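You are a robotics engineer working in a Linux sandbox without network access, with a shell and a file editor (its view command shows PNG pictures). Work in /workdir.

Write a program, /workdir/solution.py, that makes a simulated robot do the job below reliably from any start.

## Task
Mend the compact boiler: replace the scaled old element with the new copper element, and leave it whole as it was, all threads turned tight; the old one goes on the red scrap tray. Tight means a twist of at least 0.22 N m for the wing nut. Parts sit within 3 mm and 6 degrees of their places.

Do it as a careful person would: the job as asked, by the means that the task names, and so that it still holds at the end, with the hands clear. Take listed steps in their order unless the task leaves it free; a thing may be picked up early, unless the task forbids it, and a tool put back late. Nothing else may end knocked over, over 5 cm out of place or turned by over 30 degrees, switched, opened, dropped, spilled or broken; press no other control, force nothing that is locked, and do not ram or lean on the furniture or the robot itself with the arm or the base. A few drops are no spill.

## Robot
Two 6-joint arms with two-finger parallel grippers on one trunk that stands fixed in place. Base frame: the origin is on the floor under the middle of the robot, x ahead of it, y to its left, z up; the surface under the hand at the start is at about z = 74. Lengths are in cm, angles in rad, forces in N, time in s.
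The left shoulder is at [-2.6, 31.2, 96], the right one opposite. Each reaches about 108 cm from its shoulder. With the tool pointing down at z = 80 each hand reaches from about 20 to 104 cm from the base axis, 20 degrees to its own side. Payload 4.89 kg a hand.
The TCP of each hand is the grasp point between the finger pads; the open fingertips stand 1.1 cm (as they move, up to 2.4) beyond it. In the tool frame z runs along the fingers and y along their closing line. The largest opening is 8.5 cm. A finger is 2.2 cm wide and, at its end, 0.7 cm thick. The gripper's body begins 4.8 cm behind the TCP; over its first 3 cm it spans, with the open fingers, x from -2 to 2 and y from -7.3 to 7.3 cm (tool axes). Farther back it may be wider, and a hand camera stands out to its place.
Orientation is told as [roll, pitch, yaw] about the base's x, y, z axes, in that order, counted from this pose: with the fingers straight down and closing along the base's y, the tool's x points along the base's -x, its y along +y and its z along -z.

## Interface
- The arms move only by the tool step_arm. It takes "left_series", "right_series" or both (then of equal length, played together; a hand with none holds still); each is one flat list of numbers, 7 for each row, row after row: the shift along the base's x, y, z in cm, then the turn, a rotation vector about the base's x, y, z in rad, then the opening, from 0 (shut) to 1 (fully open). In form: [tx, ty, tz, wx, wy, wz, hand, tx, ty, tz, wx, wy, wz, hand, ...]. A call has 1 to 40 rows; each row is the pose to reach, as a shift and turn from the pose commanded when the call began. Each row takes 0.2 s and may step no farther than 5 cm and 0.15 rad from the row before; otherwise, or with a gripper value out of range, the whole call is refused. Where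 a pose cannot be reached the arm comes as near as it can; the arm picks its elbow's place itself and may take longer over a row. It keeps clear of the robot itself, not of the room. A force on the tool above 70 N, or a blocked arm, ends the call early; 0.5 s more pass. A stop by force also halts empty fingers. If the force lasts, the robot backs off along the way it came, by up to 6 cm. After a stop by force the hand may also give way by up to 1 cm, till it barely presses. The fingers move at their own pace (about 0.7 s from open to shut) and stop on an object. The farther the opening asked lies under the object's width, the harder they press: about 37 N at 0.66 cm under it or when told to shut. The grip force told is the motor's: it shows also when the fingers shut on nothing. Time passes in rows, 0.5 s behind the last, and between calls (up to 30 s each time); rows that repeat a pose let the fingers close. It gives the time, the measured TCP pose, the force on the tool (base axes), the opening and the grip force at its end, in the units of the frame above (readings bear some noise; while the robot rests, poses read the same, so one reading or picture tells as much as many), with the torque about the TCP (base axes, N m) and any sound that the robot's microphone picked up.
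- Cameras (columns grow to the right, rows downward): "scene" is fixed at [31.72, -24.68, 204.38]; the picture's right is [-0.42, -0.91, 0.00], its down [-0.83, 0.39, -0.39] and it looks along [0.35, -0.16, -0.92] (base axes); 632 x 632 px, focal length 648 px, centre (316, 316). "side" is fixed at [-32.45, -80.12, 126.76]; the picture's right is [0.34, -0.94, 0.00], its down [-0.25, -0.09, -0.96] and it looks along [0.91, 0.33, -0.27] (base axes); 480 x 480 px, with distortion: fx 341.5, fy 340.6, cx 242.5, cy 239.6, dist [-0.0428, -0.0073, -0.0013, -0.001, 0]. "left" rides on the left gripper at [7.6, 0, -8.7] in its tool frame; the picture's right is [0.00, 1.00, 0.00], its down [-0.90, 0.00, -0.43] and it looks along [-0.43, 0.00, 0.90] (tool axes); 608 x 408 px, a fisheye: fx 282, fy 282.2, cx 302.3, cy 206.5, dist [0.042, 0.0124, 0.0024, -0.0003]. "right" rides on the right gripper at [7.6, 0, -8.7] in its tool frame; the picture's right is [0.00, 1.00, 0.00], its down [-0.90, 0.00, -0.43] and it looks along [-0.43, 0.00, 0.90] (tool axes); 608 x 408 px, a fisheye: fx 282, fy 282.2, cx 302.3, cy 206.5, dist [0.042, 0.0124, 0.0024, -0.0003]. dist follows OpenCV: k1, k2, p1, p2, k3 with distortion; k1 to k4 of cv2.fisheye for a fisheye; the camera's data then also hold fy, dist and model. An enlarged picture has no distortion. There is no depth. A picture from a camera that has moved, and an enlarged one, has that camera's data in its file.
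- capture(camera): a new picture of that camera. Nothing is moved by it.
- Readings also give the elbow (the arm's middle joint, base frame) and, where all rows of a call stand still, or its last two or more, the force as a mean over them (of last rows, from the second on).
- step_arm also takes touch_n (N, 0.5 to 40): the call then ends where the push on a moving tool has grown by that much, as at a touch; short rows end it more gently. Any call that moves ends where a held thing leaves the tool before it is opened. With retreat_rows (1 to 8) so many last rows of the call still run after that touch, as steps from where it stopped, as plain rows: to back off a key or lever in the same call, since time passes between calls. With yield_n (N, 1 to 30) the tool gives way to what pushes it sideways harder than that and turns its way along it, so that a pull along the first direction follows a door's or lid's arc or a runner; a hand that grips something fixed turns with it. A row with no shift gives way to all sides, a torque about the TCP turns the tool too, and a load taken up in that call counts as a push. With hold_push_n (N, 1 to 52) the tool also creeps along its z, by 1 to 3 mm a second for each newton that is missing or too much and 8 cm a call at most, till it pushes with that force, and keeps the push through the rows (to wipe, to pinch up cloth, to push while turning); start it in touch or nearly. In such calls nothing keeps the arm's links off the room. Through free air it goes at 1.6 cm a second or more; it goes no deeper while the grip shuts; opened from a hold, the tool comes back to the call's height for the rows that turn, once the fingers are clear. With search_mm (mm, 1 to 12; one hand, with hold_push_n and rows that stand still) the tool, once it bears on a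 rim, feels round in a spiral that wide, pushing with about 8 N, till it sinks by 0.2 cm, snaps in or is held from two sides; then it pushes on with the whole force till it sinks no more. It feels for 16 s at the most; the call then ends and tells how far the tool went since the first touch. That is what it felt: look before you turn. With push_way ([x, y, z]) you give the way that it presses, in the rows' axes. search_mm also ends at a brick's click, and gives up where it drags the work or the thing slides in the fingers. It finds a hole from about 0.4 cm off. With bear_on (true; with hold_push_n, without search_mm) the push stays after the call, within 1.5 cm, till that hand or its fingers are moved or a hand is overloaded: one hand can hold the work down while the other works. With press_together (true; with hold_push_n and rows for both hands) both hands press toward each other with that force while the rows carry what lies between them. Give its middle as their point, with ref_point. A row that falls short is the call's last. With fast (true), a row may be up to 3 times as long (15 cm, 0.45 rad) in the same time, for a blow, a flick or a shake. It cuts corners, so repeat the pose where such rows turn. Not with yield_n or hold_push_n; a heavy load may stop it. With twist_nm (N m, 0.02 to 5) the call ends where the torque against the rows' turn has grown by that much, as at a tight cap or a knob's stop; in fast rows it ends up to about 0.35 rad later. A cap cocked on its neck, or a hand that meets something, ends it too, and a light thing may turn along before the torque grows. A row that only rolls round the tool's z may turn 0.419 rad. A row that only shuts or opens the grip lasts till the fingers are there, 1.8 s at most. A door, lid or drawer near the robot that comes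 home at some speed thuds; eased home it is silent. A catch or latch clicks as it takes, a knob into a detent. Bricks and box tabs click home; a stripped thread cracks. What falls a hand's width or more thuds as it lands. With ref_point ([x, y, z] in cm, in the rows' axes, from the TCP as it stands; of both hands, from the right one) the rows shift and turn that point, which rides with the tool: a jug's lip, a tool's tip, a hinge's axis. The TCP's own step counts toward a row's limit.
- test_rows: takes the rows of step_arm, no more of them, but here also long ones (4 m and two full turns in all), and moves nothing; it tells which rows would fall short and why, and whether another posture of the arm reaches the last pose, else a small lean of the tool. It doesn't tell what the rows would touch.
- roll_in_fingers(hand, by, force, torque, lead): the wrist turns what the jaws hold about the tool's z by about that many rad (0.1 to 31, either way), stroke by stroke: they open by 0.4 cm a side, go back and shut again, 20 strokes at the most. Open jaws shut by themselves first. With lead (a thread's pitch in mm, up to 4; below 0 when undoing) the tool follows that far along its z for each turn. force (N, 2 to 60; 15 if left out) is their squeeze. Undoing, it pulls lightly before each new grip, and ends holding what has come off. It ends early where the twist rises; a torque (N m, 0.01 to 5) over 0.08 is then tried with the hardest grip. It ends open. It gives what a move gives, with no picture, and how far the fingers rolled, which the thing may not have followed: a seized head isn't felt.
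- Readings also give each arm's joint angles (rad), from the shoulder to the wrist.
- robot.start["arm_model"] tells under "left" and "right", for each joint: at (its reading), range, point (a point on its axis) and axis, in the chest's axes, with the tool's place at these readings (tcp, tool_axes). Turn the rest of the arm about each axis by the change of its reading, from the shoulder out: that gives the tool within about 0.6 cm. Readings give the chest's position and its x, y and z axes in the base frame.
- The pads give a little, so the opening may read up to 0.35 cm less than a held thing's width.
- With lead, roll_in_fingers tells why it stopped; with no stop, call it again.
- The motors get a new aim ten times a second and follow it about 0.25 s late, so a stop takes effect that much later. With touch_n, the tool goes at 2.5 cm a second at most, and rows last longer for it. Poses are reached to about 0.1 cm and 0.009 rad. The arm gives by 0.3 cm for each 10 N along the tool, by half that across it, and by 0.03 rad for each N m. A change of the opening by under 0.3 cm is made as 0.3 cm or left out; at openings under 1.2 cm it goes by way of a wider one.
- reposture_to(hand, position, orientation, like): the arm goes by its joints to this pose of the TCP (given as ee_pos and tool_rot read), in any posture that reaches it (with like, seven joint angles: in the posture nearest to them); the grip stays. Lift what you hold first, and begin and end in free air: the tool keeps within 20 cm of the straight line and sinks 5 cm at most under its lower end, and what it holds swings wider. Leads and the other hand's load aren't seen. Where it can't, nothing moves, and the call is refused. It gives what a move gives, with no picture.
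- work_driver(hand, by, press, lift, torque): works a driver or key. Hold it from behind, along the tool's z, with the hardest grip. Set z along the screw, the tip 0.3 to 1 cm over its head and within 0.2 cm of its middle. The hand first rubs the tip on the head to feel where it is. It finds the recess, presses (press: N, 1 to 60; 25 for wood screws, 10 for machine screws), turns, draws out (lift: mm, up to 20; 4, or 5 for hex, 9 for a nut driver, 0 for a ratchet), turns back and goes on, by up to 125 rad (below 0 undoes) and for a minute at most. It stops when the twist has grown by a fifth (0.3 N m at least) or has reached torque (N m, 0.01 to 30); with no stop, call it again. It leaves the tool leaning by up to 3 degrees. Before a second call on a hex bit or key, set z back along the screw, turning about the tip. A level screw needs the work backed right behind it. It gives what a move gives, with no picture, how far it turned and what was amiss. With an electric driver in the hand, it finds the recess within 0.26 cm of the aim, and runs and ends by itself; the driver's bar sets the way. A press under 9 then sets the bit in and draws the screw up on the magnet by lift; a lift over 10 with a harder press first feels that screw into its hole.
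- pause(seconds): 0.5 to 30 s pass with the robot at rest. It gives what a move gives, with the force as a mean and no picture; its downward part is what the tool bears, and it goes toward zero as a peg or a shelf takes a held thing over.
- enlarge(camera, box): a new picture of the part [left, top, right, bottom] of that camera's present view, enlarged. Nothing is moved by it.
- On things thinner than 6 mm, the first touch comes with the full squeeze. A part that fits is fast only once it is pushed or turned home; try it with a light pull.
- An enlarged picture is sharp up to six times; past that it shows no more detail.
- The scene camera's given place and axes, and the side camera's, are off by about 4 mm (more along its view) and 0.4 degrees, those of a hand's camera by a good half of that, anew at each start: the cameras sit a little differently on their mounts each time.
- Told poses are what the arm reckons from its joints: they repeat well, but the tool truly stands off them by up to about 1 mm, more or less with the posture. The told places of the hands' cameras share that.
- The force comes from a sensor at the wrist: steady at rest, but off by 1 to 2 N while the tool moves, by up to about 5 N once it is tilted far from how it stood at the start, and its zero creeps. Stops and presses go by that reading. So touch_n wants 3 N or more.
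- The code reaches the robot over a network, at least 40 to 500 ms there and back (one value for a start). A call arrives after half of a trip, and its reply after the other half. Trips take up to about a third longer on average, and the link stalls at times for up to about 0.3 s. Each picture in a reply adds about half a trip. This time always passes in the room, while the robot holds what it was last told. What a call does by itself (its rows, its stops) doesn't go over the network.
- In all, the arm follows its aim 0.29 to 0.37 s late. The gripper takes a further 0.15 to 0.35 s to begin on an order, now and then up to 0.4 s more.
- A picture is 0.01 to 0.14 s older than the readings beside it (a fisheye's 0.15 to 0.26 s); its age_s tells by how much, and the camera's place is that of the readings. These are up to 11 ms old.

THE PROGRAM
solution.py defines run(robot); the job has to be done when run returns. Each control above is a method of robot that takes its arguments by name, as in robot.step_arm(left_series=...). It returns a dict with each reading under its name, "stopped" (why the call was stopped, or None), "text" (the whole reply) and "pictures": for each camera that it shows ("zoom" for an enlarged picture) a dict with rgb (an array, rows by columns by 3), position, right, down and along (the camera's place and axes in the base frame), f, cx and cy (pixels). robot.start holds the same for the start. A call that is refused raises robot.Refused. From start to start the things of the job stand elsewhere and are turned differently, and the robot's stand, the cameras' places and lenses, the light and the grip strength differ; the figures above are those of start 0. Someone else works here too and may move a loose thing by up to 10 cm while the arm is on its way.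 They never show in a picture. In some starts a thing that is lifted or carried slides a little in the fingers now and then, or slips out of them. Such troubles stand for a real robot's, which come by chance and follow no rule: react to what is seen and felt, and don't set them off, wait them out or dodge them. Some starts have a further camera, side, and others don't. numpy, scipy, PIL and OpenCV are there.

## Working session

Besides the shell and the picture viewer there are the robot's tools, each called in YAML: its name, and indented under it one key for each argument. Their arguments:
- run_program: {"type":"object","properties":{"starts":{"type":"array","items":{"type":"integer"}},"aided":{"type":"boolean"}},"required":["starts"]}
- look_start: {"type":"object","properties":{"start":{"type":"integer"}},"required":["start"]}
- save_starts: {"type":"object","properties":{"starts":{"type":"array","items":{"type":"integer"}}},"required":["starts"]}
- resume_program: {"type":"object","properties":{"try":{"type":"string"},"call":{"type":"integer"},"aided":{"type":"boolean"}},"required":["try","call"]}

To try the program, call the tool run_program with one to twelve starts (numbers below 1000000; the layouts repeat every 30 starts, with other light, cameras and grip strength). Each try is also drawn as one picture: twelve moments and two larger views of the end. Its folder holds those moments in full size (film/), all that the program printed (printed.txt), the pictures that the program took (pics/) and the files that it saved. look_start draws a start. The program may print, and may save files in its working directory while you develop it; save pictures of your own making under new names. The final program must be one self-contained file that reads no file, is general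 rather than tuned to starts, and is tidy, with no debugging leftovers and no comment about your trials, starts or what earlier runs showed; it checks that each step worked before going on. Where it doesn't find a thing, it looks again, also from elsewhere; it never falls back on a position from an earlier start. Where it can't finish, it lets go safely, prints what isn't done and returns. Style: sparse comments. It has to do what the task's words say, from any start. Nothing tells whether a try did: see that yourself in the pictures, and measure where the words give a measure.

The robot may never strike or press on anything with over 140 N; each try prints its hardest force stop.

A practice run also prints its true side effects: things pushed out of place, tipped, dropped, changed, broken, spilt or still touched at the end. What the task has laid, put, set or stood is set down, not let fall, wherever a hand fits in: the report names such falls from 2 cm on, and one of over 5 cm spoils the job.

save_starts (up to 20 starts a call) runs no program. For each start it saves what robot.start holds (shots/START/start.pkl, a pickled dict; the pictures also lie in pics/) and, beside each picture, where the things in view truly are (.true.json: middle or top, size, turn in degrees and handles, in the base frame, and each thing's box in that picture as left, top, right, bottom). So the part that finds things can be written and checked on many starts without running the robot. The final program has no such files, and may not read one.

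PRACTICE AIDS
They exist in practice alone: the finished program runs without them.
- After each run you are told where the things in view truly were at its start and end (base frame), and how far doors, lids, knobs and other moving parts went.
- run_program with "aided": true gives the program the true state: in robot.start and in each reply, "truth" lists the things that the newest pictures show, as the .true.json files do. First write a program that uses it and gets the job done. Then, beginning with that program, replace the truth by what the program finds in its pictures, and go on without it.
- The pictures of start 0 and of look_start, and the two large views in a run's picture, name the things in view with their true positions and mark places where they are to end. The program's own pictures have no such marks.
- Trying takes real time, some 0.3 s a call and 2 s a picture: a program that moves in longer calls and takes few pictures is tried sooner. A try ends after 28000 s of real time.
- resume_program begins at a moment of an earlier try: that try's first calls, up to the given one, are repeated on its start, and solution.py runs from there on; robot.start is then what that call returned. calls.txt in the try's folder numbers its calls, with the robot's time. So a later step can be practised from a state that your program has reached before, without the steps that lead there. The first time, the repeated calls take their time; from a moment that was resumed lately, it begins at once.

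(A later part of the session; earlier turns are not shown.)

View /workdir/runs/013_start0/film.png

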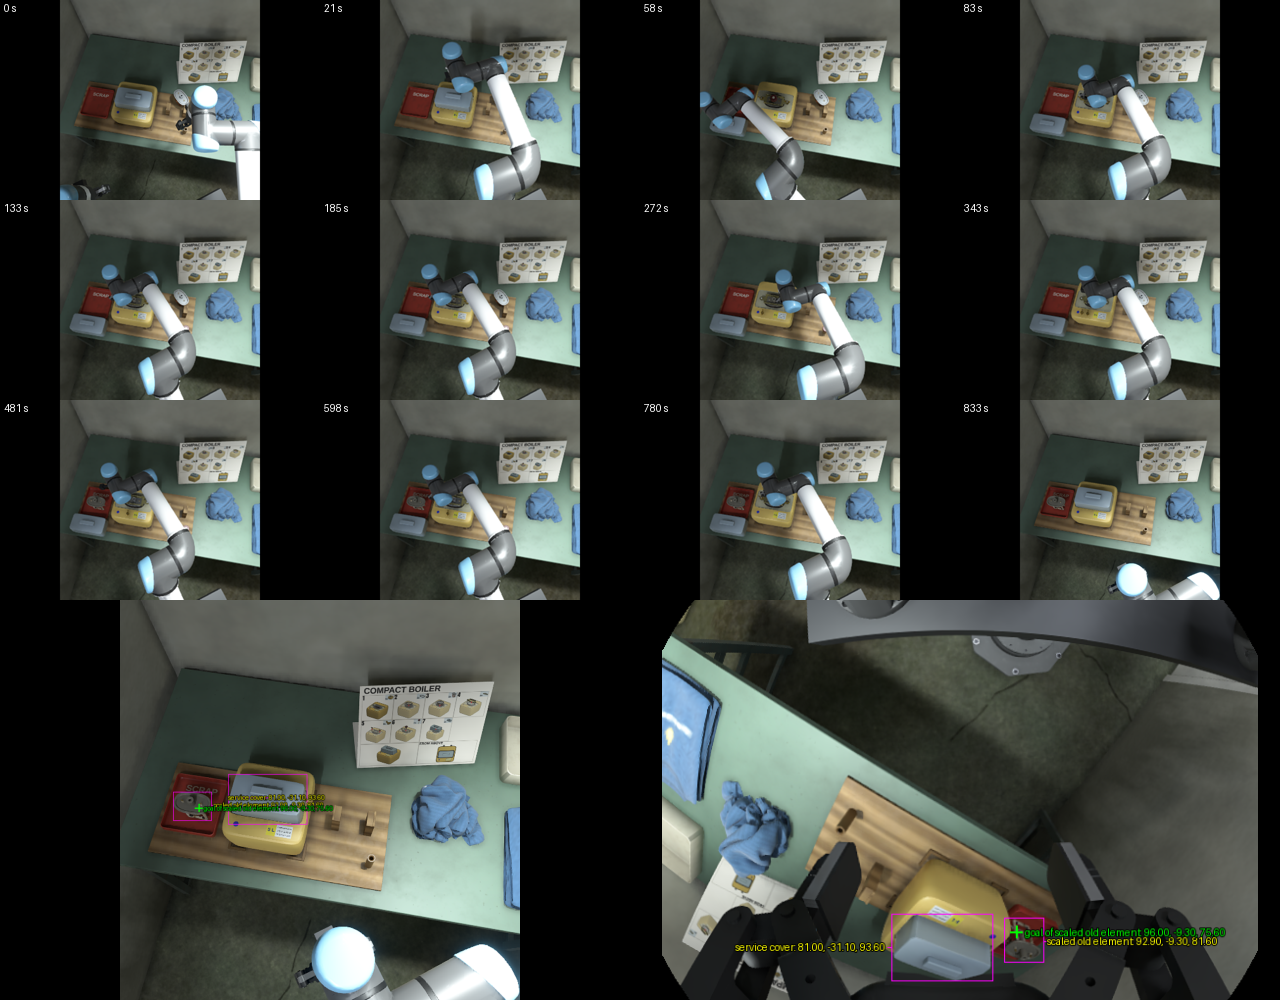

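```bash
cd /workdir; cat runs/013_start0/printed.txt | tail -20; cut -c1-230 runs/013_start0/log.txt | sed -n '62,260p'
```

```text
[345 832.8] The boiler is mended.
[  56  112.1]    r n=4 {'touch_n': 6} p=[-0.06  7.77 94.55] r=[ 0.01  0.   -2.17] f=[0.1 0.6 0.5] tz=0.02 w=2.84 g=0.0 
[  57  113.2]    r n=2 {'touch_n': 6} p=[-0.05  7.91 93.66] r=[-0.    0.   -2.18] f=[-0.1  1.1  0.6] tz=0.02 w=2.84 g=0.1 
[  58  114.6]    r n=1  p=[-0.07  7.91 93.65] r=[-0.    0.   -2.18] f=[-1.5  1.8  1. ] tz=-0.02 w=1.48 g=37.2 
[  59  118.5]    r n=16  p=[-0.15  7.65 93.7 ] r=[-0.    0.01  0.34] f=[-7.  -1.3 -6.1] tz=-0.03 w=1.48 g=36.8 
[  60  125.9]    r n=29  p=[-0.13  7.68 93.75] r=[-0.    0.01  0.34] f=[-3.4  0.4 -6.9] tz=-0.01 w=1.48 g=36.7 
[  61  133.3]    r n=29  p=[-0.12  7.73 93.85] r=[-0.    0.    0.34] f=[-3.5  0.1 -7.2] tz=-0.02 w=1.48 g=36.7 
[  62  140.8]    r n=29  p=[-0.13  7.7  93.87] r=[-0.    0.    0.34] f=[-3.6 -0.5 -6.2] tz=-0.02 w=1.48 g=37.3 
[  63  148.1]    r n=29  p=[-0.11  7.7  93.98] r=[-0.    0.    0.34] f=[-3.1 -0.3 -6.6] tz=-0.02 w=1.48 g=36.9 
[  64  155.3]    r n=29  p=[-0.09  7.76 94.05] r=[0.   0.01 0.34] f=[-3.9 -0.7 -5. ] tz=-0.01 w=1.48 g=36.6 
[  65  163.0]    r n=29  p=[-0.08  7.76 94.07] r=[0.   0.01 0.34] f=[-3.6 -0.9 -7. ] tz=-0.01 w=1.48 g=36.9 
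[  66  170.3]    r n=29  p=[-0.07  7.75 94.18] r=[0.   0.   0.34] f=[-3.6 -0.2 -6.9] tz=-0.02 w=1.48 g=36.7 
[  67  177.5]    r n=29  p=[-0.08  7.74 94.16] r=[0.   0.   0.34] f=[-4.  -0.7 -4.9] tz=-0.01 w=1.48 g=37.1 
[  68  184.9]    r n=29  p=[-0.07  7.75 94.25] r=[-0.    0.01  0.34] f=[-3.8 -0.5 -6.8] tz=-0.01 w=1.48 g=36.7 
[  69  192.4]    r n=29  p=[-0.04  7.8  94.29] r=[-0.   -0.    0.34] f=[-1.  -1.9 -6.9] tz=-0.02 w=1.48 g=37.0 
[  70  199.7]    r n=29  p=[-0.05  7.79 94.38] r=[0.   0.   0.34] f=[-1.  -1.7 -7. ] tz=0.01 w=1.48 g=36.9 
[  71  207.3]    r n=29  p=[-0.06  7.8  94.84] r=[-0.   -0.    0.34] f=[ 0.   0.6 -0.4] tz=0.01 w=1.48 g=36.7 
[  72  209.0]    r n=5 {'touch_n': 5} p=[-0.05  7.78 95.53] r=[-0.   -0.    0.34] f=[ 0.   0.7 -0.6] tz=0.0 w=1.48 g=36.7 
[  73  210.6]    r n=5  p=[-0.02  7.8  97.55] r=[-0.   -0.    0.34] f=[ 0.   0.4 -0.5] tz=0.02 w=1.48 g=36.4 
[  73  210.6] >> put ('boiler', array([-8.8,  5.3, 90.2]))
[  73  210.6] >> lower ('boiler', array([-8.8,  5.3, 90.2]))
[  74  213.9]    r n=13  p=[-8.88  5.31 95.25] r=[ 0.   0.  -0.6] f=[-0.7  0.8  0.8] tz=0.01 w=1.48 g=36.6 
[  75  213.9] check_grip left wing nut: seen 0.82 at [-8.82  5.28 92.83] yaw -88.6 moved [ 0.03 -0.06  0.18] ERR [ 0.05 -0.09  0.08] yaw -0.2 tilt 0.3/0 
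[  76  213.9] check boiler: seen 0.65 at [ 0.06 -0.11 -0.  ] yaw -0.2 moved [ 0.06 -0.11  0.  ] ERR [-0.94  0.51  0.3 ] yaw 0.2 tilt 0.0/0 
[  77  215.9]    r n=4 {'touch_n': 5} p=[-8.77  5.3  93.65] r=[ 0.   -0.01 -0.63] f=[-0.4  0.7  0.5] tz=0.03 w=1.48 g=36.7 
[  78  217.8]    r n=8 {'touch_n': 3.5} p=[-8.77  5.21 92.71] r=[ 0.    0.   -0.63] f=[-0.4  0.8  1.3] tz=0.0 w=1.48 g=36.2 stopped in row 7 (right hand): the force on the tool changed by as much as was asked
[  78  217.8] << lower True height 0.09 ERR [-0.01 -0.03  0.04] yaw 0.2 tilt 0.3/0
[  79  219.1]    r n=1  p=[-8.77  5.21 92.71] r=[ 0.    0.   -0.63] f=[0.1 0.5 0.5] tz=0.01 w=2.8 g=0.0 
[  80  220.7]    r n=5  p=[-8.76  5.22 96.72] r=[ 0.    0.   -0.63] f=[-0.5  0.7 -0.6] tz=0.0 w=2.8 g=0.0 
[  81  220.7] check left wing nut: seen 0.81 at [-8.67  5.22 90.2 ] yaw -90.2 moved [0.06 0.01 0.  ] ERR [ 0.04 -0.03  0.05] yaw 0.2 tilt 0.0/0 
[  81  220.7] >> unscrew right wing nut
[  82  224.0]    r n=11  p=[-0.03 -7.86 97.65] r=[ 0.    0.   -0.14] f=[-0.5  1.   0.1] tz=0.01 w=2.8 g=0.0 
[  83  224.0] check right wing nut: seen 0.82 at [-0.03 -7.79 91.1 ] yaw -0.1 moved [0.02 0.13 0.  ] ERR [ 0.08 -0.03 -0.05] yaw 0.3 tilt 0.0/0 
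[  84  226.3]    r n=6  p=[-0.06 -7.76 97.63] r=[ 0.    0.   -2.18] f=[-0.2  0.1 -0.1] tz=0.01 w=2.8 g=0.1 
[  85  227.4]    r n=2  p=[-0.08 -7.8  96.15] r=[-0.    0.   -2.18] f=[0.  0.9 0.2] tz=0.01 w=2.8 g=0.1 
[  86  228.8]    r n=4 {'touch_n': 6} p=[ 0.02 -7.74 94.52] r=[ 0.    0.   -2.18] f=[0.2 0.9 0.9] tz=0.03 w=2.8 g=0.0 
[  87  229.8]    r n=2 {'touch_n': 6} p=[-0.06 -7.85 93.7 ] r=[ 0.   -0.01 -2.18] f=[0.2 0.6 0.3] tz=0.03 w=2.8 g=0.1 
[  88  231.3]    r n=1  p=[-0.06 -7.85 93.71] r=[ 0.   -0.01 -2.17] f=[-0.8  0.9  1.1] tz=0.04 w=1.48 g=36.9 
[  89  234.9]    r n=15  p=[-0.01 -7.76 93.75] r=[ 0.   -0.01  0.17] f=[ 3.3  3.4 -7.4] tz=-0.02 w=1.48 g=36.7 
[  90  242.4]    r n=29  p=[-0.07 -7.85 93.78] r=[ 0.   -0.01  0.17] f=[-2.8  1.9 -7.7] tz=-0.03 w=1.48 g=37.2 
[  91  249.9]    r n=29  p=[-0.07 -7.81 93.87] r=[ 0.01 -0.01  0.17] f=[ -0.4   0.6 -10.8] tz=0.05 w=1.48 g=36.6 
[  92  257.3]    r n=29  p=[-0.08 -7.8  93.91] r=[ 0.   -0.01  0.17] f=[ -0.4   0.9 -10.7] tz=0.04 w=1.48 g=36.9 
[  93  264.8]    r n=29  p=[-0.07 -7.81 93.91] r=[0.01 0.   0.17] f=[-0.7  1.2 -9.2] tz=0.05 w=1.48 g=36.6 
[  94  272.0]    r n=29  p=[-0.07 -7.83 94.05] r=[ 0.   -0.    0.17] f=[-2.1  2.1 -7.7] tz=-0.01 w=1.48 g=37.0 
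[  95  279.4]    r n=29  p=[-0.07 -7.83 94.07] r=[ 0.   -0.01  0.17] f=[ -0.3   0.8 -10.4] tz=0.01 w=1.48 g=36.6 
[  96  286.9]    r n=29  p=[-0.06 -7.83 94.19] r=[ 0.   -0.01  0.17] f=[ -0.4   1.1 -10.6] tz=0.07 w=1.48 g=37.0 
[  97  294.3]    r n=29  p=[-0.03 -7.81 94.23] r=[ 0.   -0.01  0.17] f=[ -0.7   0.7 -10.5] tz=0.03 w=1.48 g=36.6 
[  98  301.6]    r n=29  p=[-0.05 -7.81 94.27] r=[ 0.   -0.01  0.17] f=[ -0.7   1.  -10.7] tz=0.02 w=1.48 g=37.0 
[  99  309.1]    r n=29  p=[-0.06 -7.86 94.34] r=[ 0.01 -0.01  0.17] f=[ -0.2   0.6 -10.7] tz=0.06 w=1.48 g=37.2 
[ 100  316.6]    r n=29  p=[-0.03 -7.83 94.39] r=[ 0.01 -0.01  0.17] f=[ -0.8   1.  -10.1] tz=0.05 w=1.48 g=36.5 
[ 101  323.8]    r n=29  p=[-0.03 -7.84 94.85] r=[ 0.   -0.01  0.17] f=[ 0.   0.7 -0.2] tz=0.0 w=1.48 g=36.3 
[ 102  325.4]    r n=5 {'touch_n': 5} p=[-0.   -7.82 95.58] r=[ 0.   -0.01  0.17] f=[-0.3  0.6 -0.8] tz=0.01 w=1.48 g=37.2 
[ 103  327.1]    r n=5  p=[-0.03 -7.83 97.55] r=[ 0.01 -0.01  0.17] f=[-0.5  0.5 -0.4] tz=0.01 w=1.48 g=36.7 
[ 103  327.1] >> put ('boiler', array([-8.8,  2. , 90.2]))
[ 103  327.1] >> lower ('boiler', array([-8.8,  2. , 90.2]))
[ 104  330.2]    r n=12  p=[-8.74  1.89 95.29] r=[-0.  -0.  -0.6] f=[-0.2  0.8  0.5] tz=0.01 w=1.48 g=37.2 
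[ 105  330.2] check_grip right wing nut: seen 0.80 at [-8.66  1.89 92.82] yaw -90.6 moved [ 0.06 -0.04  0.13] ERR [ 0.06 -0.07  0.07] yaw -0.2 tilt 0.3/1 
[ 106  330.2] check boiler: seen 0.62 at [ 0.14  0.02 -0.  ] yaw 0.4 moved [0.14 0.06 0.  ] ERR [-0.9   0.57  0.3 ] yaw 0.8 tilt 0.0/0 
[ 107  332.3]    r n=4 {'touch_n': 5} p=[-8.75  2.   93.71] r=[ 0.   -0.01 -0.59] f=[-0.5  0.8  0.2] tz=0.01 w=1.48 g=36.6 
[ 108  334.2]    r n=8 {'touch_n': 3.5} p=[-8.8   2.   92.71] r=[ 0.   -0.01 -0.59] f=[0.3 0.2 0.8] tz=0.01 w=1.48 g=36.4 stopped in row 7 (right hand): the force on the tool changed by as much as was asked
[ 108  334.2] << lower True height 0.04 ERR [ 0.09 -0.05 -0.01] yaw -0.2 tilt 0.1/0
[ 109  335.4]    r n=1  p=[-8.79  1.99 92.71] r=[-0.   -0.   -0.59] f=[0.1 0.7 0.4] tz=0.0 w=2.8 g=0.0 
[ 110  337.1]    r n=5  p=[-8.81  2.   96.75] r=[-0.   -0.   -0.59] f=[-0.5  0.6  0. ] tz=0.02 w=2.8 g=0.0 
[ 111  337.1] check right wing nut: seen 0.82 at [-8.73  2.   90.2 ] yaw -89.6 moved [-0.02  0.01  0.  ] ERR [ 0.07 -0.04  0.05] yaw -0.2 tilt 0.0/0 
[ 111  337.1] >> pick clamp frame 
[ 112  341.9]    r n=18  p=[ 0.11  0.01 96.91] r=[0.   0.   0.98] f=[-1.1  1.3 -0.5] tz=0.01 w=7.08 g=0.0 
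[ 113  341.9] check clamp frame: seen 0.61 at [-0.05  0.02 90.8 ] yaw -0.1 moved [-0.15  0.1   0.  ] ERR [-0.01  0.   -0.01] yaw 0.4 tilt 0.0/0 
[ 114  343.2]    r n=2  p=[-0.06 -0.04 95.24] r=[0.   0.   0.96] f=[-0.5  0.5  0.6] tz=0.03 w=7.08 g=0.1 
[ 115  344.6]    r n=4 {'touch_n': 6} p=[ 0.02  0.12 93.75] r=[0.   0.   0.96] f=[-0.4  0.8  0.6] tz=0.03 w=7.08 g=0.0 
[ 116  345.7]    r n=2 {'touch_n': 6} p=[-0.08 -0.01 92.95] r=[-0.    0.    0.96] f=[0.2 0.8 0.2] tz=0.01 w=7.08 g=0.0 
[ 117  347.7]    r n=1  p=[-0.09 -0.01 92.95] r=[-0.    0.    0.96] f=[-0.1  0.9  0.5] tz=0.02 w=5.6 g=37.1 
[ 118  350.1]    r n=9  p=[-0.07 -0.04 95.87] r=[-0.    0.    0.96] f=[-0.3  0.4 -1.4] tz=0.03 w=5.6 g=36.5 
[ 119  351.2]    r n=2  p=[-0.09 -0.01 96.42] r=[0.   0.   0.96] f=[-0.3  0.7 -2. ] tz=0.0 w=5.6 g=36.4 
[ 119  351.2] >> put ('boiler', array([-8.8, -8.6, 90.2]))
[ 119  351.2] >> lower ('boiler', array([-8.8, -8.6, 90.2]))
[ 120  353.8]    r n=10  p=[-8.55 -8.63 94.77] r=[-0.   -0.    0.97] f=[-0.6  0.5 -0.8] tz=0.02 w=5.6 g=36.1 
[ 121  353.8] check_grip clamp frame: seen 0.65 at [-8.57 -8.6  92.72] yaw 0.4 moved [0.   0.03 0.06] ERR [-0.01 -0.06  0.11] yaw -0.2 tilt 0.5/0 
[ 122  353.8] check boiler: seen 0.71 at [ 0.03  0.03 -0.  ] yaw -0.2 moved [-0.08  0.06  0.  ] ERR [-0.99  0.64  0.3 ] yaw 0.3 tilt 0.0/0 
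[ 123  355.8]    r n=4 {'touch_n': 5} p=[-8.82 -8.59 93.26] r=[-0.01 -0.    0.96] f=[-0.2  0.7 -0.8] tz=0.02 w=5.6 g=36.3 
[ 124  357.7]    r n=8 {'touch_n': 3.5} p=[-8.79 -8.56 92.35] r=[-0.01  0.    0.96] f=[0.  0.1 0.4] tz=0.02 w=5.6 g=36.2 stopped in row 7 (right hand): the force on the tool changed by as much as was asked
[ 124  357.7] << lower True height 0.1 ERR [0.05 0.02 0.09] yaw 0.3 tilt 0.0/0
[ 125  358.9]    r n=1  p=[-8.79 -8.56 92.35] r=[-0.01  0.    0.96] f=[-0.4  0.4  0.2] tz=0.04 w=7.04 g=0.1 
[ 126  360.8]    r n=6  p=[-8.84 -8.6  96.3 ] r=[-0.01  0.    0.96] f=[-0.5  1.  -0.2] tz=0.0 w=7.04 g=0.0 
[ 127  360.8] check clamp frame: seen 0.57 at [-8.81 -8.52 90.2 ] yaw -0.2 moved [-0.02  0.02  0.  ] ERR [ 0.03  0.04 -0.01] yaw 0.3 tilt 0.0/0 
[ 127  360.8] >> pick old element 
[ 128  363.9]    r n=11  p=[-0.42 -0.68 97.81] r=[-0.   -0.15  0.44] f=[-0.9  0.3 -0.3] tz=0.0 w=3.64 g=0.0 
[ 129  363.9] check old element: seen 0.49 at [-0.01  0.04 90.2 ] yaw 0.2 moved [-0.03  0.03  0.  ] ERR [0.03 0.   0.  ] yaw 0.6 tilt 0.0/0 
[ 130  365.2]    r n=2  p=[-0.24 -0.51 96.16] r=[ 0.01 -0.16  0.45] f=[-0.1  0.2  0.2] tz=0.03 w=3.64 g=0.0 
[ 131  366.6]    r n=4 {'touch_n': 6} p=[-0.17 -0.24 94.65] r=[ 0.   -0.15  0.44] f=[-0.2  0.8  0.4] tz=0.01 w=3.64 g=0.0 
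[ 132  367.6]    r n=2 {'touch_n': 6} p=[-0.2  -0.14 93.86] r=[-0.   -0.15  0.45] f=[-0.7  0.6  0.3] tz=0.0 w=3.64 g=0.0 
[ 133  368.9]    r n=1  p=[-0.19 -0.16 93.86] r=[-0.   -0.15  0.45] f=[-0.6 -0.2  0.7] tz=0.01 w=2.16 g=36.5 
[ 134  371.3]    r n=9  p=[-0.15 -0.13 96.8 ] r=[-0.   -0.15  0.45] f=[-0.3  0.7 -3.5] tz=-0.02 w=2.16 g=36.9 
[ 135  374.0]    r n=10  p=[ -0.14  -0.13 105.28] r=[-0.   -0.15  0.45] f=[-0.5  0.8 -2.8] tz=0.0 w=2.16 g=37.3 
[ 135  374.0] >> put ('scrap tray', array([-2.5, -1.5,  9.6]))
[ 135  374.0] >> lower ('scrap tray', array([-2.5, -1.5,  9.6]))
[ 136  378.6]    r n=19  p=[-2.65 24.82 90.98] r=[ 0.   -0.15  0.44] f=[-0.4  1.1 -2.5] tz=0.01 w=2.16 g=36.3 
[ 137  378.6] check_grip old element: seen 0.70 at [-2.57 24.98 87.41] yaw -0.0 moved [-0.05 -0.01  0.05] ERR [-0.02  0.02  0.11] yaw 0.4 tilt 0.4/0 
[ 138  378.6] check scrap tray: seen 0.71 at [-0.09 26.46 75.2 ] yaw 0.0 moved [-0.09  0.01  0.  ] ERR [-0.04 -0.   -0.  ] yaw 0.5 tilt 0.0/0 
[ 139  380.5]    r n=4 {'touch_n': 5} p=[-2.59 24.81 89.32] r=[ 0.   -0.15  0.44] f=[-0.7  0.6 -2.3] tz=0.01 w=2.16 g=36.8 
[ 140  382.3]    r n=7 {'touch_n': 3.5} p=[-2.66 24.81 88.46] r=[-0.01 -0.14  0.44] f=[ 0.   0.9 -1.9] tz=0.01 w=2.16 g=36.8 stopped in row 6 (right hand): the force on the tool changed by as much as was asked
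[ 140  382.3] << lower True height 0.09 ERR [ 0.04 -0.06  0.09] yaw 0.3 tilt 0.2/1
[ 141  383.7]    r n=1  p=[-2.65 24.8  88.46] r=[-0.01 -0.14  0.44] f=[-0.4  1.   0.2] tz=0.02 w=3.64 g=0.1 
[ 142  385.4]    r n=5  p=[-3.   24.27 92.4 ] r=[-0.01 -0.14  0.44] f=[-0.4  1.   0.1] tz=-0.01 w=3.64 g=0.0 
[ 143  385.4] check old element: seen 0.70 at [-2.58 24.65 84.84] yaw -0.0 moved [-0.17 -0.22  0.04] ERR [ 0.03 -0.    0.14] yaw 0.4 tilt 1.7/1 
[ 143  385.4] >> pick new element 
[ 144  391.4]    r n=25  p=[  9.56 -27.89  92.18] r=[ 0.02 -0.02 -0.37] f=[-0.3  1.  -0.2] tz=-0.01 w=3.64 g=0.1 
[ 145  391.4] check new element: seen 0.80 at [  9.54 -27.6   84.48] yaw 133.4 moved [ 0.01  0.13 -0.04] ERR [ 0.   -0.06  0.18] yaw -0.2 tilt 1.5/1 
[ 146  392.7]    r n=2  p=[  9.41 -27.68  90.51] r=[ 0.02 -0.03 -0.37] f=[-0.5  0.7  0.9] tz=0.03 w=3.64 g=0.0 
[ 147  394.2]    r n=4 {'touch_n': 6} p=[  9.4  -27.65  88.9 ] r=[ 0.01 -0.02 -0.37] f=[-0.1  0.8  0.9] tz=0.02 w=3.64 g=0.0 
[ 148  395.2]    r n=2 {'touch_n': 6} p=[  9.58 -27.7   88.08] r=[ 0.02 -0.02 -0.37] f=[-0.4  0.9  0.6] tz=0.01 w=3.64 g=0.0 
[ 149  396.4]    r n=1  p=[  9.57 -27.69  88.09] r=[ 0.02 -0.02 -0.37] f=[-0.2  1.1  0.7] tz=0.01 w=2.16 g=36.5 
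[ 150  398.9]    r n=9  p=[  9.57 -27.69  91.1 ] r=[ 0.02 -0.02 -0.37] f=[-0.7  0.8 -2.9] tz=0.0 w=2.16 g=36.5 
[ 150  398.9] >> put ('boiler', array([ 0. ,  0. , 90.2]))
[ 150  398.9] >> lower ('boiler', array([ 0. ,  0. , 90.2]))
[ 151  403.6]    r n=20  p=[ -0.03   0.07 105.34] r=[ 0.   -0.    0.44] f=[-0.5  0.4 -2.1] tz=0.03 w=2.16 g=37.0 
[ 152  403.6] check_grip new element: seen 0.74 at [ -0.05   0.06 101.74] yaw -179.8 moved [-0.02 -0.02  0.04] ERR [ 0.03 -0.04  0.14] yaw 0.6 tilt 0.5/0 
[ 153  403.6] check boiler: seen 0.69 at [-0.04  0.   -0.  ] yaw -0.0 moved [-0.08  0.02  0.  ] ERR [-1.06  0.66  0.3 ] yaw 0.4 tilt 0.0/0 
[ 154  408.4]    r n=18 {'touch_n': 5} p=[-0.05  0.01 96.58] r=[-0.    0.01  0.44] f=[-0.1  0.8 -1.8] tz=0.02 w=2.16 g=36.8 
[ 155  409.4]    r n=2 {'touch_n': 5} p=[ 0.05  0.05 96.  ] r=[-0.    0.01  0.44] f=[-0.3  0.6 -1.4] tz=0.04 w=2.16 g=36.1 
[ 156  409.4] check_grip new element: seen 0.76 at [ 0.04 -0.01 92.37] yaw -179.8 moved [-0.01 -0.02 -0.03] ERR [0.05 0.03 0.17] yaw 0.6 tilt 0.1/0 
[ 157  409.4] check boiler: seen 0.71 at [ 0.01 -0.04 -0.  ] yaw -0.1 moved [ 0.02 -0.06  0.  ] ERR [-1.04  0.6   0.3 ] yaw 0.4 tilt 0.0/0 
[ 158  411.0]    r n=2 {'touch_n': 5} p=[-0.05  0.05 95.38] r=[-0.    0.01  0.43] f=[-0.2  0.6 -1.7] tz=0.02 w=2.16 g=37.1 
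[ 159  412.1]    r n=2 {'touch_n': 5} p=[ 0.06  0.06 94.7 ] r=[-0.    0.01  0.43] f=[-0.3  0.8 -2.2] tz=0.02 w=2.16 g=36.3 
[ 160  413.7]    r n=7 {'touch_n': 3.5} p=[ 0.07 -0.   93.98] r=[-0.01  0.01  0.44] f=[-0.7  0.7 -1.7] tz=0.02 w=2.16 g=36.8 stopped in row 5 (right hand): the force on the tool changed by as much as was asked
[ 160  413.7] << lower True height 0.15 ERR [ 0.01 -0.08  0.15] yaw -0.4 tilt 0.4/0
[ 161  415.0]    r n=1  p=[ 0.07  0.01 93.99] r=[-0.01  0.01  0.44] f=[-0.4  0.7  0.7] tz=0.03 w=3.64 g=0.1 
[ 162  416.8]    r n=6  p=[ 0.03  0.04 98.04] r=[-0.01  0.01  0.44] f=[-0.3  0.8  0.4] tz=0.02 w=3.64 g=0.0 
[ 163  416.8] check new element: seen 0.53 at [ 0.1  -0.03 90.2 ] yaw -179.6 moved [0.06 0.04 0.  ] ERR [ 0.08 -0.02  0.  ] yaw -0.2 tilt 0.0/0 
[ 164  416.8] check boiler: seen 0.73 at [ 0.02 -0.02 -0.  ] yaw -0.1 moved [0.01 0.01 0.  ] ERR [-1.03  0.6   0.3 ] yaw 0.4 tilt 0.0/0 
[ 164  416.8] >> pick clamp frame 
[ 165  420.5]    r n=10  p=[-8.81 -8.53 96.28] r=[ 0.   -0.    0.96] f=[-0.8  0.2  0.6] tz=0.02 w=7.04 g=0.1 
[ 166  420.5] check clamp frame: seen 0.56 at [-8.81 -8.53 90.2 ] yaw -0.2 moved [-0.   -0.01  0.  ] ERR [ 0.03  0.04 -0.01] yaw 0.2 tilt 0.0/0 
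[ 167  422.0]    r n=2  p=[-8.81 -8.51 94.71] r=[0.   0.   0.96] f=[-0.6  0.9  0.9] tz=0.0 w=7.04 g=0.0 
[ 168  423.4]    r n=4 {'touch_n': 6} p=[-8.82 -8.49 93.09] r=[0.   0.01 0.96] f=[-0.2  0.6  0.5] tz=-0.01 w=7.04 g=0.1 
[ 169  424.5]    r n=2 {'touch_n': 6} p=[-8.79 -8.48 92.28] r=[-0.01 -0.01  0.96] f=[-0.4  0.8  0.8] tz=0.0 w=7.04 g=0.0 
[ 170  426.5]    r n=1  p=[-8.78 -8.53 92.3 ] r=[-0.01 -0.01  0.96] f=[-0.4  0.7  0.5] tz=0.03 w=5.6 g=37.0 
[ 171  428.9]    r n=9  p=[-8.82 -8.57 95.31] r=[-0.01 -0.01  0.96] f=[-0.3  0.9 -1.3] tz=0.0 w=5.6 g=36.9 
[ 171  428.9] >> put ('boiler', array([ 0. ,  0. , 90.8]))
[ 171  428.9] >> lower ('boiler', array([ 0. ,  0. , 90.8]))
[ 172  431.6]    r n=10  p=[ 0.06 -0.01 96.43] r=[-0.   -0.    0.97] f=[-0.5  1.2 -0.8] tz=0.01 w=5.6 g=36.3 
[ 173  431.6] check_grip clamp frame: seen 0.64 at [ 0.06 -0.05 94.47] yaw 0.3 moved [-0.03 -0.03  0.15] ERR [ 0.04 -0.    0.15] yaw -0.2 tilt 0.3/0 
[ 174  431.6] check boiler: seen 0.69 at [ 0.02 -0.02 -0.  ] yaw -0.1 moved [0. 0. 0.] ERR [-1.02  0.6   0.3 ] yaw 0.3 tilt 0.0/0 
[ 175  433.1]    r n=2 {'touch_n': 5} p=[ 0.05 -0.03 95.45] r=[0.01 0.   0.96] f=[-0.4  0.7 -0.5] tz=0.02 w=5.6 g=36.3 
[ 176  434.1]    r n=2 {'touch_n': 5} p=[-0.04  0.03 94.9 ] r=[-0.   -0.01  0.96] f=[ 0.1  0.6 -0.6] tz=0.01 w=5.6 g=36.7 
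[ 177  436.7]    r n=12 {'touch_n': 3.5} p=[ 0.01 -0.02 92.95] r=[-0.   -0.01  0.96] f=[-0.5  1.4  1.5] tz=0.0 w=5.6 g=36.4 stopped in row 10 (right hand): the force on the tool changed by as much as was asked
[ 177  436.7] << lower True height 0.19 ERR [-0.    0.02  0.17] yaw 0.2 tilt 0.2/0
[ 178  438.0]    r n=1  p=[ 0.01 -0.02 92.94] r=[-0.   -0.01  0.96] f=[-0.4  0.9  0.9] tz=0.01 w=7.04 g=0.1 
[ 179  439.6]    r n=5  p=[ 0.01 -0.05 96.91] r=[-0.   -0.01  0.96] f=[-0.3  0.5 -0.8] tz=0.02 w=7.04 g=0.1 
[ 180  439.6] check clamp frame: seen 0.57 at [ 0.02 -0.02 90.8 ] yaw -0.2 moved [0.03 0.02 0.  ] ERR [ 0.03  0.04 -0.01] yaw 0.2 tilt 0.0/0 
[ 181  439.6] check boiler: seen 0.71 at [ 0.02  0.   -0.  ] yaw -0.0 moved [0.01 0.02 0.  ] ERR [-1.01  0.62  0.3 ] yaw 0.4 tilt 0.0/0 
[ 181  439.6] >> pick left wing nut 
[ 182  445.1]    r n=18  p=[-8.66  5.29 96.83] r=[ 0.   -0.   -0.61] f=[-0.5  0.1  0.3] tz=0.01 w=2.8 g=0.1 
[ 183  445.1] check left wing nut: seen 0.80 at [-8.71  5.48 90.2 ] yaw -87.8 moved [0.12 0.24 0.  ] ERR [0.06 0.02 0.05] yaw 0.6 tilt 0.0/0 
[ 184  446.6]    r n=2  p=[-8.7   5.51 95.2 ] r=[ 0.   -0.   -0.56] f=[-0.4  0.7  0.7] tz=0.02 w=2.8 g=0.1 
[ 185  448.0]    r n=4 {'touch_n': 6} p=[-8.72  5.49 93.63] r=[ 0.    0.01 -0.56] f=[-0.2  0.6  0.7] tz=0.01 w=2.8 g=0.1 
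[ 186  449.1]    r n=2 {'touch_n': 6} p=[-8.72  5.43 92.8 ] r=[-0.01 -0.01 -0.57] f=[-0.2  0.7  0.6] tz=0.03 w=2.8 g=0.0 
[ 187  450.5]    r n=1  p=[-8.71  5.41 92.79] r=[-0.01 -0.01 -0.57] f=[-0.2  0.7  0.2] tz=0.02 w=1.48 g=36.7 
[ 188  452.9]    r n=9  p=[-8.72  5.41 95.72] r=[-0.01 -0.01 -0.57] f=[-0.5  0.4 -0.4] tz=0.01 w=1.48 g=37.0 
[ 188  452.9] >> put ('boiler', array([ 0. ,  7.8, 91.1]))
[ 188  452.9] >> lower ('boiler', array([ 0. ,  7.8, 91.1]))
[ 189  457.1]    r n=17  p=[ 0.06  7.83 97.02] r=[-0.    0.    0.97] f=[-0.7  0.5  0.2] tz=0.01 w=1.48 g=36.5 
[ 190  457.1] check_grip left wing nut: seen 0.81 at [ 0.07  7.8  94.5 ] yaw 0.3 moved [-0.01 -0.02  0.08] ERR [ 0.01 -0.05  0.05] yaw -0.2 tilt 0.6/1 
[ 191  457.1] check boiler: seen 0.74 at [ 0.   -0.02 -0.  ] yaw -0.0 moved [-0.02 -0.01  0.  ] ERR [-1.03  0.62  0.3 ] yaw 0.4 tilt 0.0/0 
[ 192  458.8]    r n=3 {'touch_n': 5} p=[-0.06  7.8  96.04] r=[ 0.   -0.01  0.97] f=[-0.5  0.1  0.5] tz=0.01 w=1.48 g=36.9 
[ 193  459.8]    r n=2 {'touch_n': 5} p=[ 0.08  7.75 95.4 ] r=[-0.01 -0.01  0.96] f=[-0.4  0.8  0. ] tz=0.01 w=1.48 g=36.7 
[ 194  461.2]    r n=11 {'touch_n': 3.5} p=[ 0.02  7.77 95.07] r=[-0.01 -0.01  0.96] f=[-0.5  0.9 -0.2] tz=0.02 w=1.48 g=36.9 stopped in row 4 (right hand): the force on the tool changed by as much as was asked
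[ 195  471.6]    r n=3 {'hold_push_n': 8, 'search_mm': 3, 'push_way': [0, 0, -1]} p=[-0.06  7.77 94.4 ] r=[-0.02 -0.02  0.97] f=[-0.1  0.4  0.5] tz=0.01 w=1.48 g=37.1 the right tool went since the first touch: [-0.03, 0.0, -0.05] 
[ 195  471.6] << lower True height 0.78 ERR [ 0.02 -0.01  0.04] yaw 0.7 tilt 1.2/0
[ 195  471.6] >> screw left wing nut ('boiler', array([ 0. ,  7.8, 91.1]))
[ 196  472.6]    r n=2  p=[-0.06  7.77 94.4 ] r=[-0.02 -0.02  0.97] f=[-0.8  0.5  3.9] tz=0.0 w=1.48 g=36.7 
[ 197  480.8]    r n=38  p=[ 0.03  7.79 94.36] r=[-0.02 -0.02 -2.11] f=[0.3 0.7 3. ] tz=0.04 w=1.48 g=36.1 
[ 198  482.1]    r n=1  p=[ 0.03  7.81 94.24] r=[-0.02 -0.02 -2.11] f=[-0.1  0.8  0.2] tz=0.01 w=2.8 g=0.1 
[ 199  483.3]    r n=3  p=[ 0.07  7.83 96.59] r=[-0.02 -0.02 -2.11] f=[-0.1  0.8 -0.9] tz=-0.01 w=2.8 g=0.1 
[ 200  489.4]    r n=27  p=[-0.01  7.76 96.69] r=[ 0.   -0.    1.03] f=[-0.2  0.4 -0.1] tz=0.01 w=2.8 g=0.0 
[ 201  490.2]    r n=1  p=[ 0.    7.73 96.8 ] r=[0.   0.01 1.04] f=[-0.6  0.1 -0.1] tz=0.0 w=2.8 g=0.0 
[ 202  491.6]    r n=4 {'touch_n': 6} p=[-0.01  7.86 95.21] r=[0.   0.   1.03] f=[-0.5  0.2  0.3] tz=0.03 w=2.8 g=0.1 
[ 203  492.7]    r n=2 {'touch_n': 6} p=[ 0.02  7.79 94.5 ] r=[0.   0.   1.03] f=[-0.5  0.6  0.5] tz=0.03 w=2.8 g=0.1 
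[ 204  494.1]    r n=1  p=[ 0.01  7.79 94.49] r=[ 0.   -0.01  1.03] f=[-0.9  1.2  0. ] tz=0.03 w=1.48 g=37.1 
[ 205  495.6]    r n=4 {'twist_nm': 0.12} p=[-0.    7.81 94.46] r=[ 0.   -0.   -0.24] f=[-3.2  1.7  0.4] tz=0.05 w=1.48 g=36.6 
[ 206  501.0]    r n=18  p=[ 0.04  7.84 94.49] r=[ 0.   -0.01  2.9 ] f=[0.5 2.5 0.3] tz=0.02 w=1.48 g=37.0 
[ 207  503.6]    r n=8 {'twist_nm': 0.12} p=[-0.07  7.76 94.39] r=[ 0.   -0.   -0.25] f=[-3.5  2.   0.6] tz=0.04 w=1.48 g=36.7 
[ 208  508.9]    r n=18  p=[ 0.05  7.81 94.38] r=[ 0.   -0.01  2.9 ] f=[1.  2.4 0.2] tz=0.01 w=1.48 g=37.2 
[ 209  511.9]    r n=8 {'twist_nm': 0.12} p=[-0.07  7.75 94.31] r=[ 0.   -0.01 -0.25] f=[-3.6  1.6  0.4] tz=0.04 w=1.48 g=37.0 
[ 210  516.8]    r n=18  p=[ 0.04  7.82 94.35] r=[-0.   -0.01  2.9 ] f=[0.6 2.5 0.3] tz=0.01 w=1.48 g=36.6 
[ 211  519.8]    r n=8 {'twist_nm': 0.12} p=[-0.05  7.77 94.27] r=[ 0.   -0.   -0.25] f=[-3.   1.5  0.3] tz=0.05 w=1.48 g=36.4 
[ 212  524.9]    r n=18  p=[ 0.03  7.8  94.27] r=[ 0.   -0.01  2.9 ] f=[0.5 1.9 0.2] tz=0.02 w=1.48 g=37.0 
[ 213  527.9]    r n=8 {'twist_nm': 0.12} p=[-0.02  7.78 94.22] r=[ 0.   -0.01 -0.24] f=[-0.4  0.6  0.5] tz=0.02 w=1.48 g=37.1 
[ 214  533.1]    r n=18  p=[ 0.02  7.79 94.22] r=[-0.   -0.01  2.9 ] f=[0.3 1.8 0.6] tz=0.03 w=1.48 g=37.0 
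[ 215  535.8]    r n=8 {'twist_nm': 0.12} p=[ 0.    7.78 94.15] r=[ 0.   -0.01 -0.25] f=[-0.4  0.4  0.1] tz=0.04 w=1.48 g=36.9 
[ 216  541.1]    r n=18  p=[ 0.03  7.79 94.2 ] r=[ 0.   -0.01  2.9 ] f=[0.9 2.2 0.4] tz=0.01 w=1.48 g=37.7 
[ 217  543.7]    r n=8 {'twist_nm': 0.12} p=[ 0.    7.78 94.13] r=[ 0.   -0.01 -0.24] f=[0.  0.4 0.9] tz=0.04 w=1.48 g=37.3 
[ 218  549.0]    r n=18  p=[ 0.02  7.78 94.11] r=[-0.   -0.01  2.9 ] f=[0.2 2.  0.4] tz=0.03 w=1.48 g=36.8 
[ 219  551.6]    r n=8 {'twist_nm': 0.12} p=[ 0.01  7.8  94.05] r=[-0.   -0.01 -0.24] f=[0.  0.5 0.5] tz=0.05 w=1.48 g=37.1 
[ 220  556.7]    r n=18  p=[ 0.    7.78 94.08] r=[-0.   -0.01  2.9 ] f=[0.8 2.4 0.8] tz=0.0 w=1.48 g=37.1 
[ 221  562.5]    r n=16 {'twist_nm': 0.12} p=[ 0.01  7.79 94.01] r=[-0.   -0.01 -0.24] f=[-0.3  0.4  0.4] tz=0.02 w=1.48 g=37.1 
[ 222  567.8]    r n=18  p=[-0.    7.78 93.97] r=[-0.   -0.01  2.9 ] f=[0.7 2.8 0.6] tz=0.02 w=1.48 g=37.1 
[ 223  572.0]    r n=16 {'twist_nm': 0.12} p=[ 0.    7.78 93.9 ] r=[ 0.   -0.01 -0.24] f=[0.  1.1 0.2] tz=0.01 w=1.48 g=36.8 
[ 224  576.9]    r n=18  p=[-0.    7.78 93.92] r=[ 0.   -0.01  2.9 ] f=[0.  0.8 0.7] tz=0.02 w=1.48 g=36.5 
[ 225  581.2]    r n=16 {'twist_nm': 0.12} p=[ 0.02  7.78 93.86] r=[ 0.   -0.   -0.24] f=[-0.3  1.4  0. ] tz=0.04 w=1.48 g=36.9 
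[ 226  586.5]    r n=18  p=[ 0.03  7.79 93.89] r=[ 0.   -0.01  2.9 ] f=[0.  0.6 0.4] tz=0.0 w=1.48 g=36.8 
```

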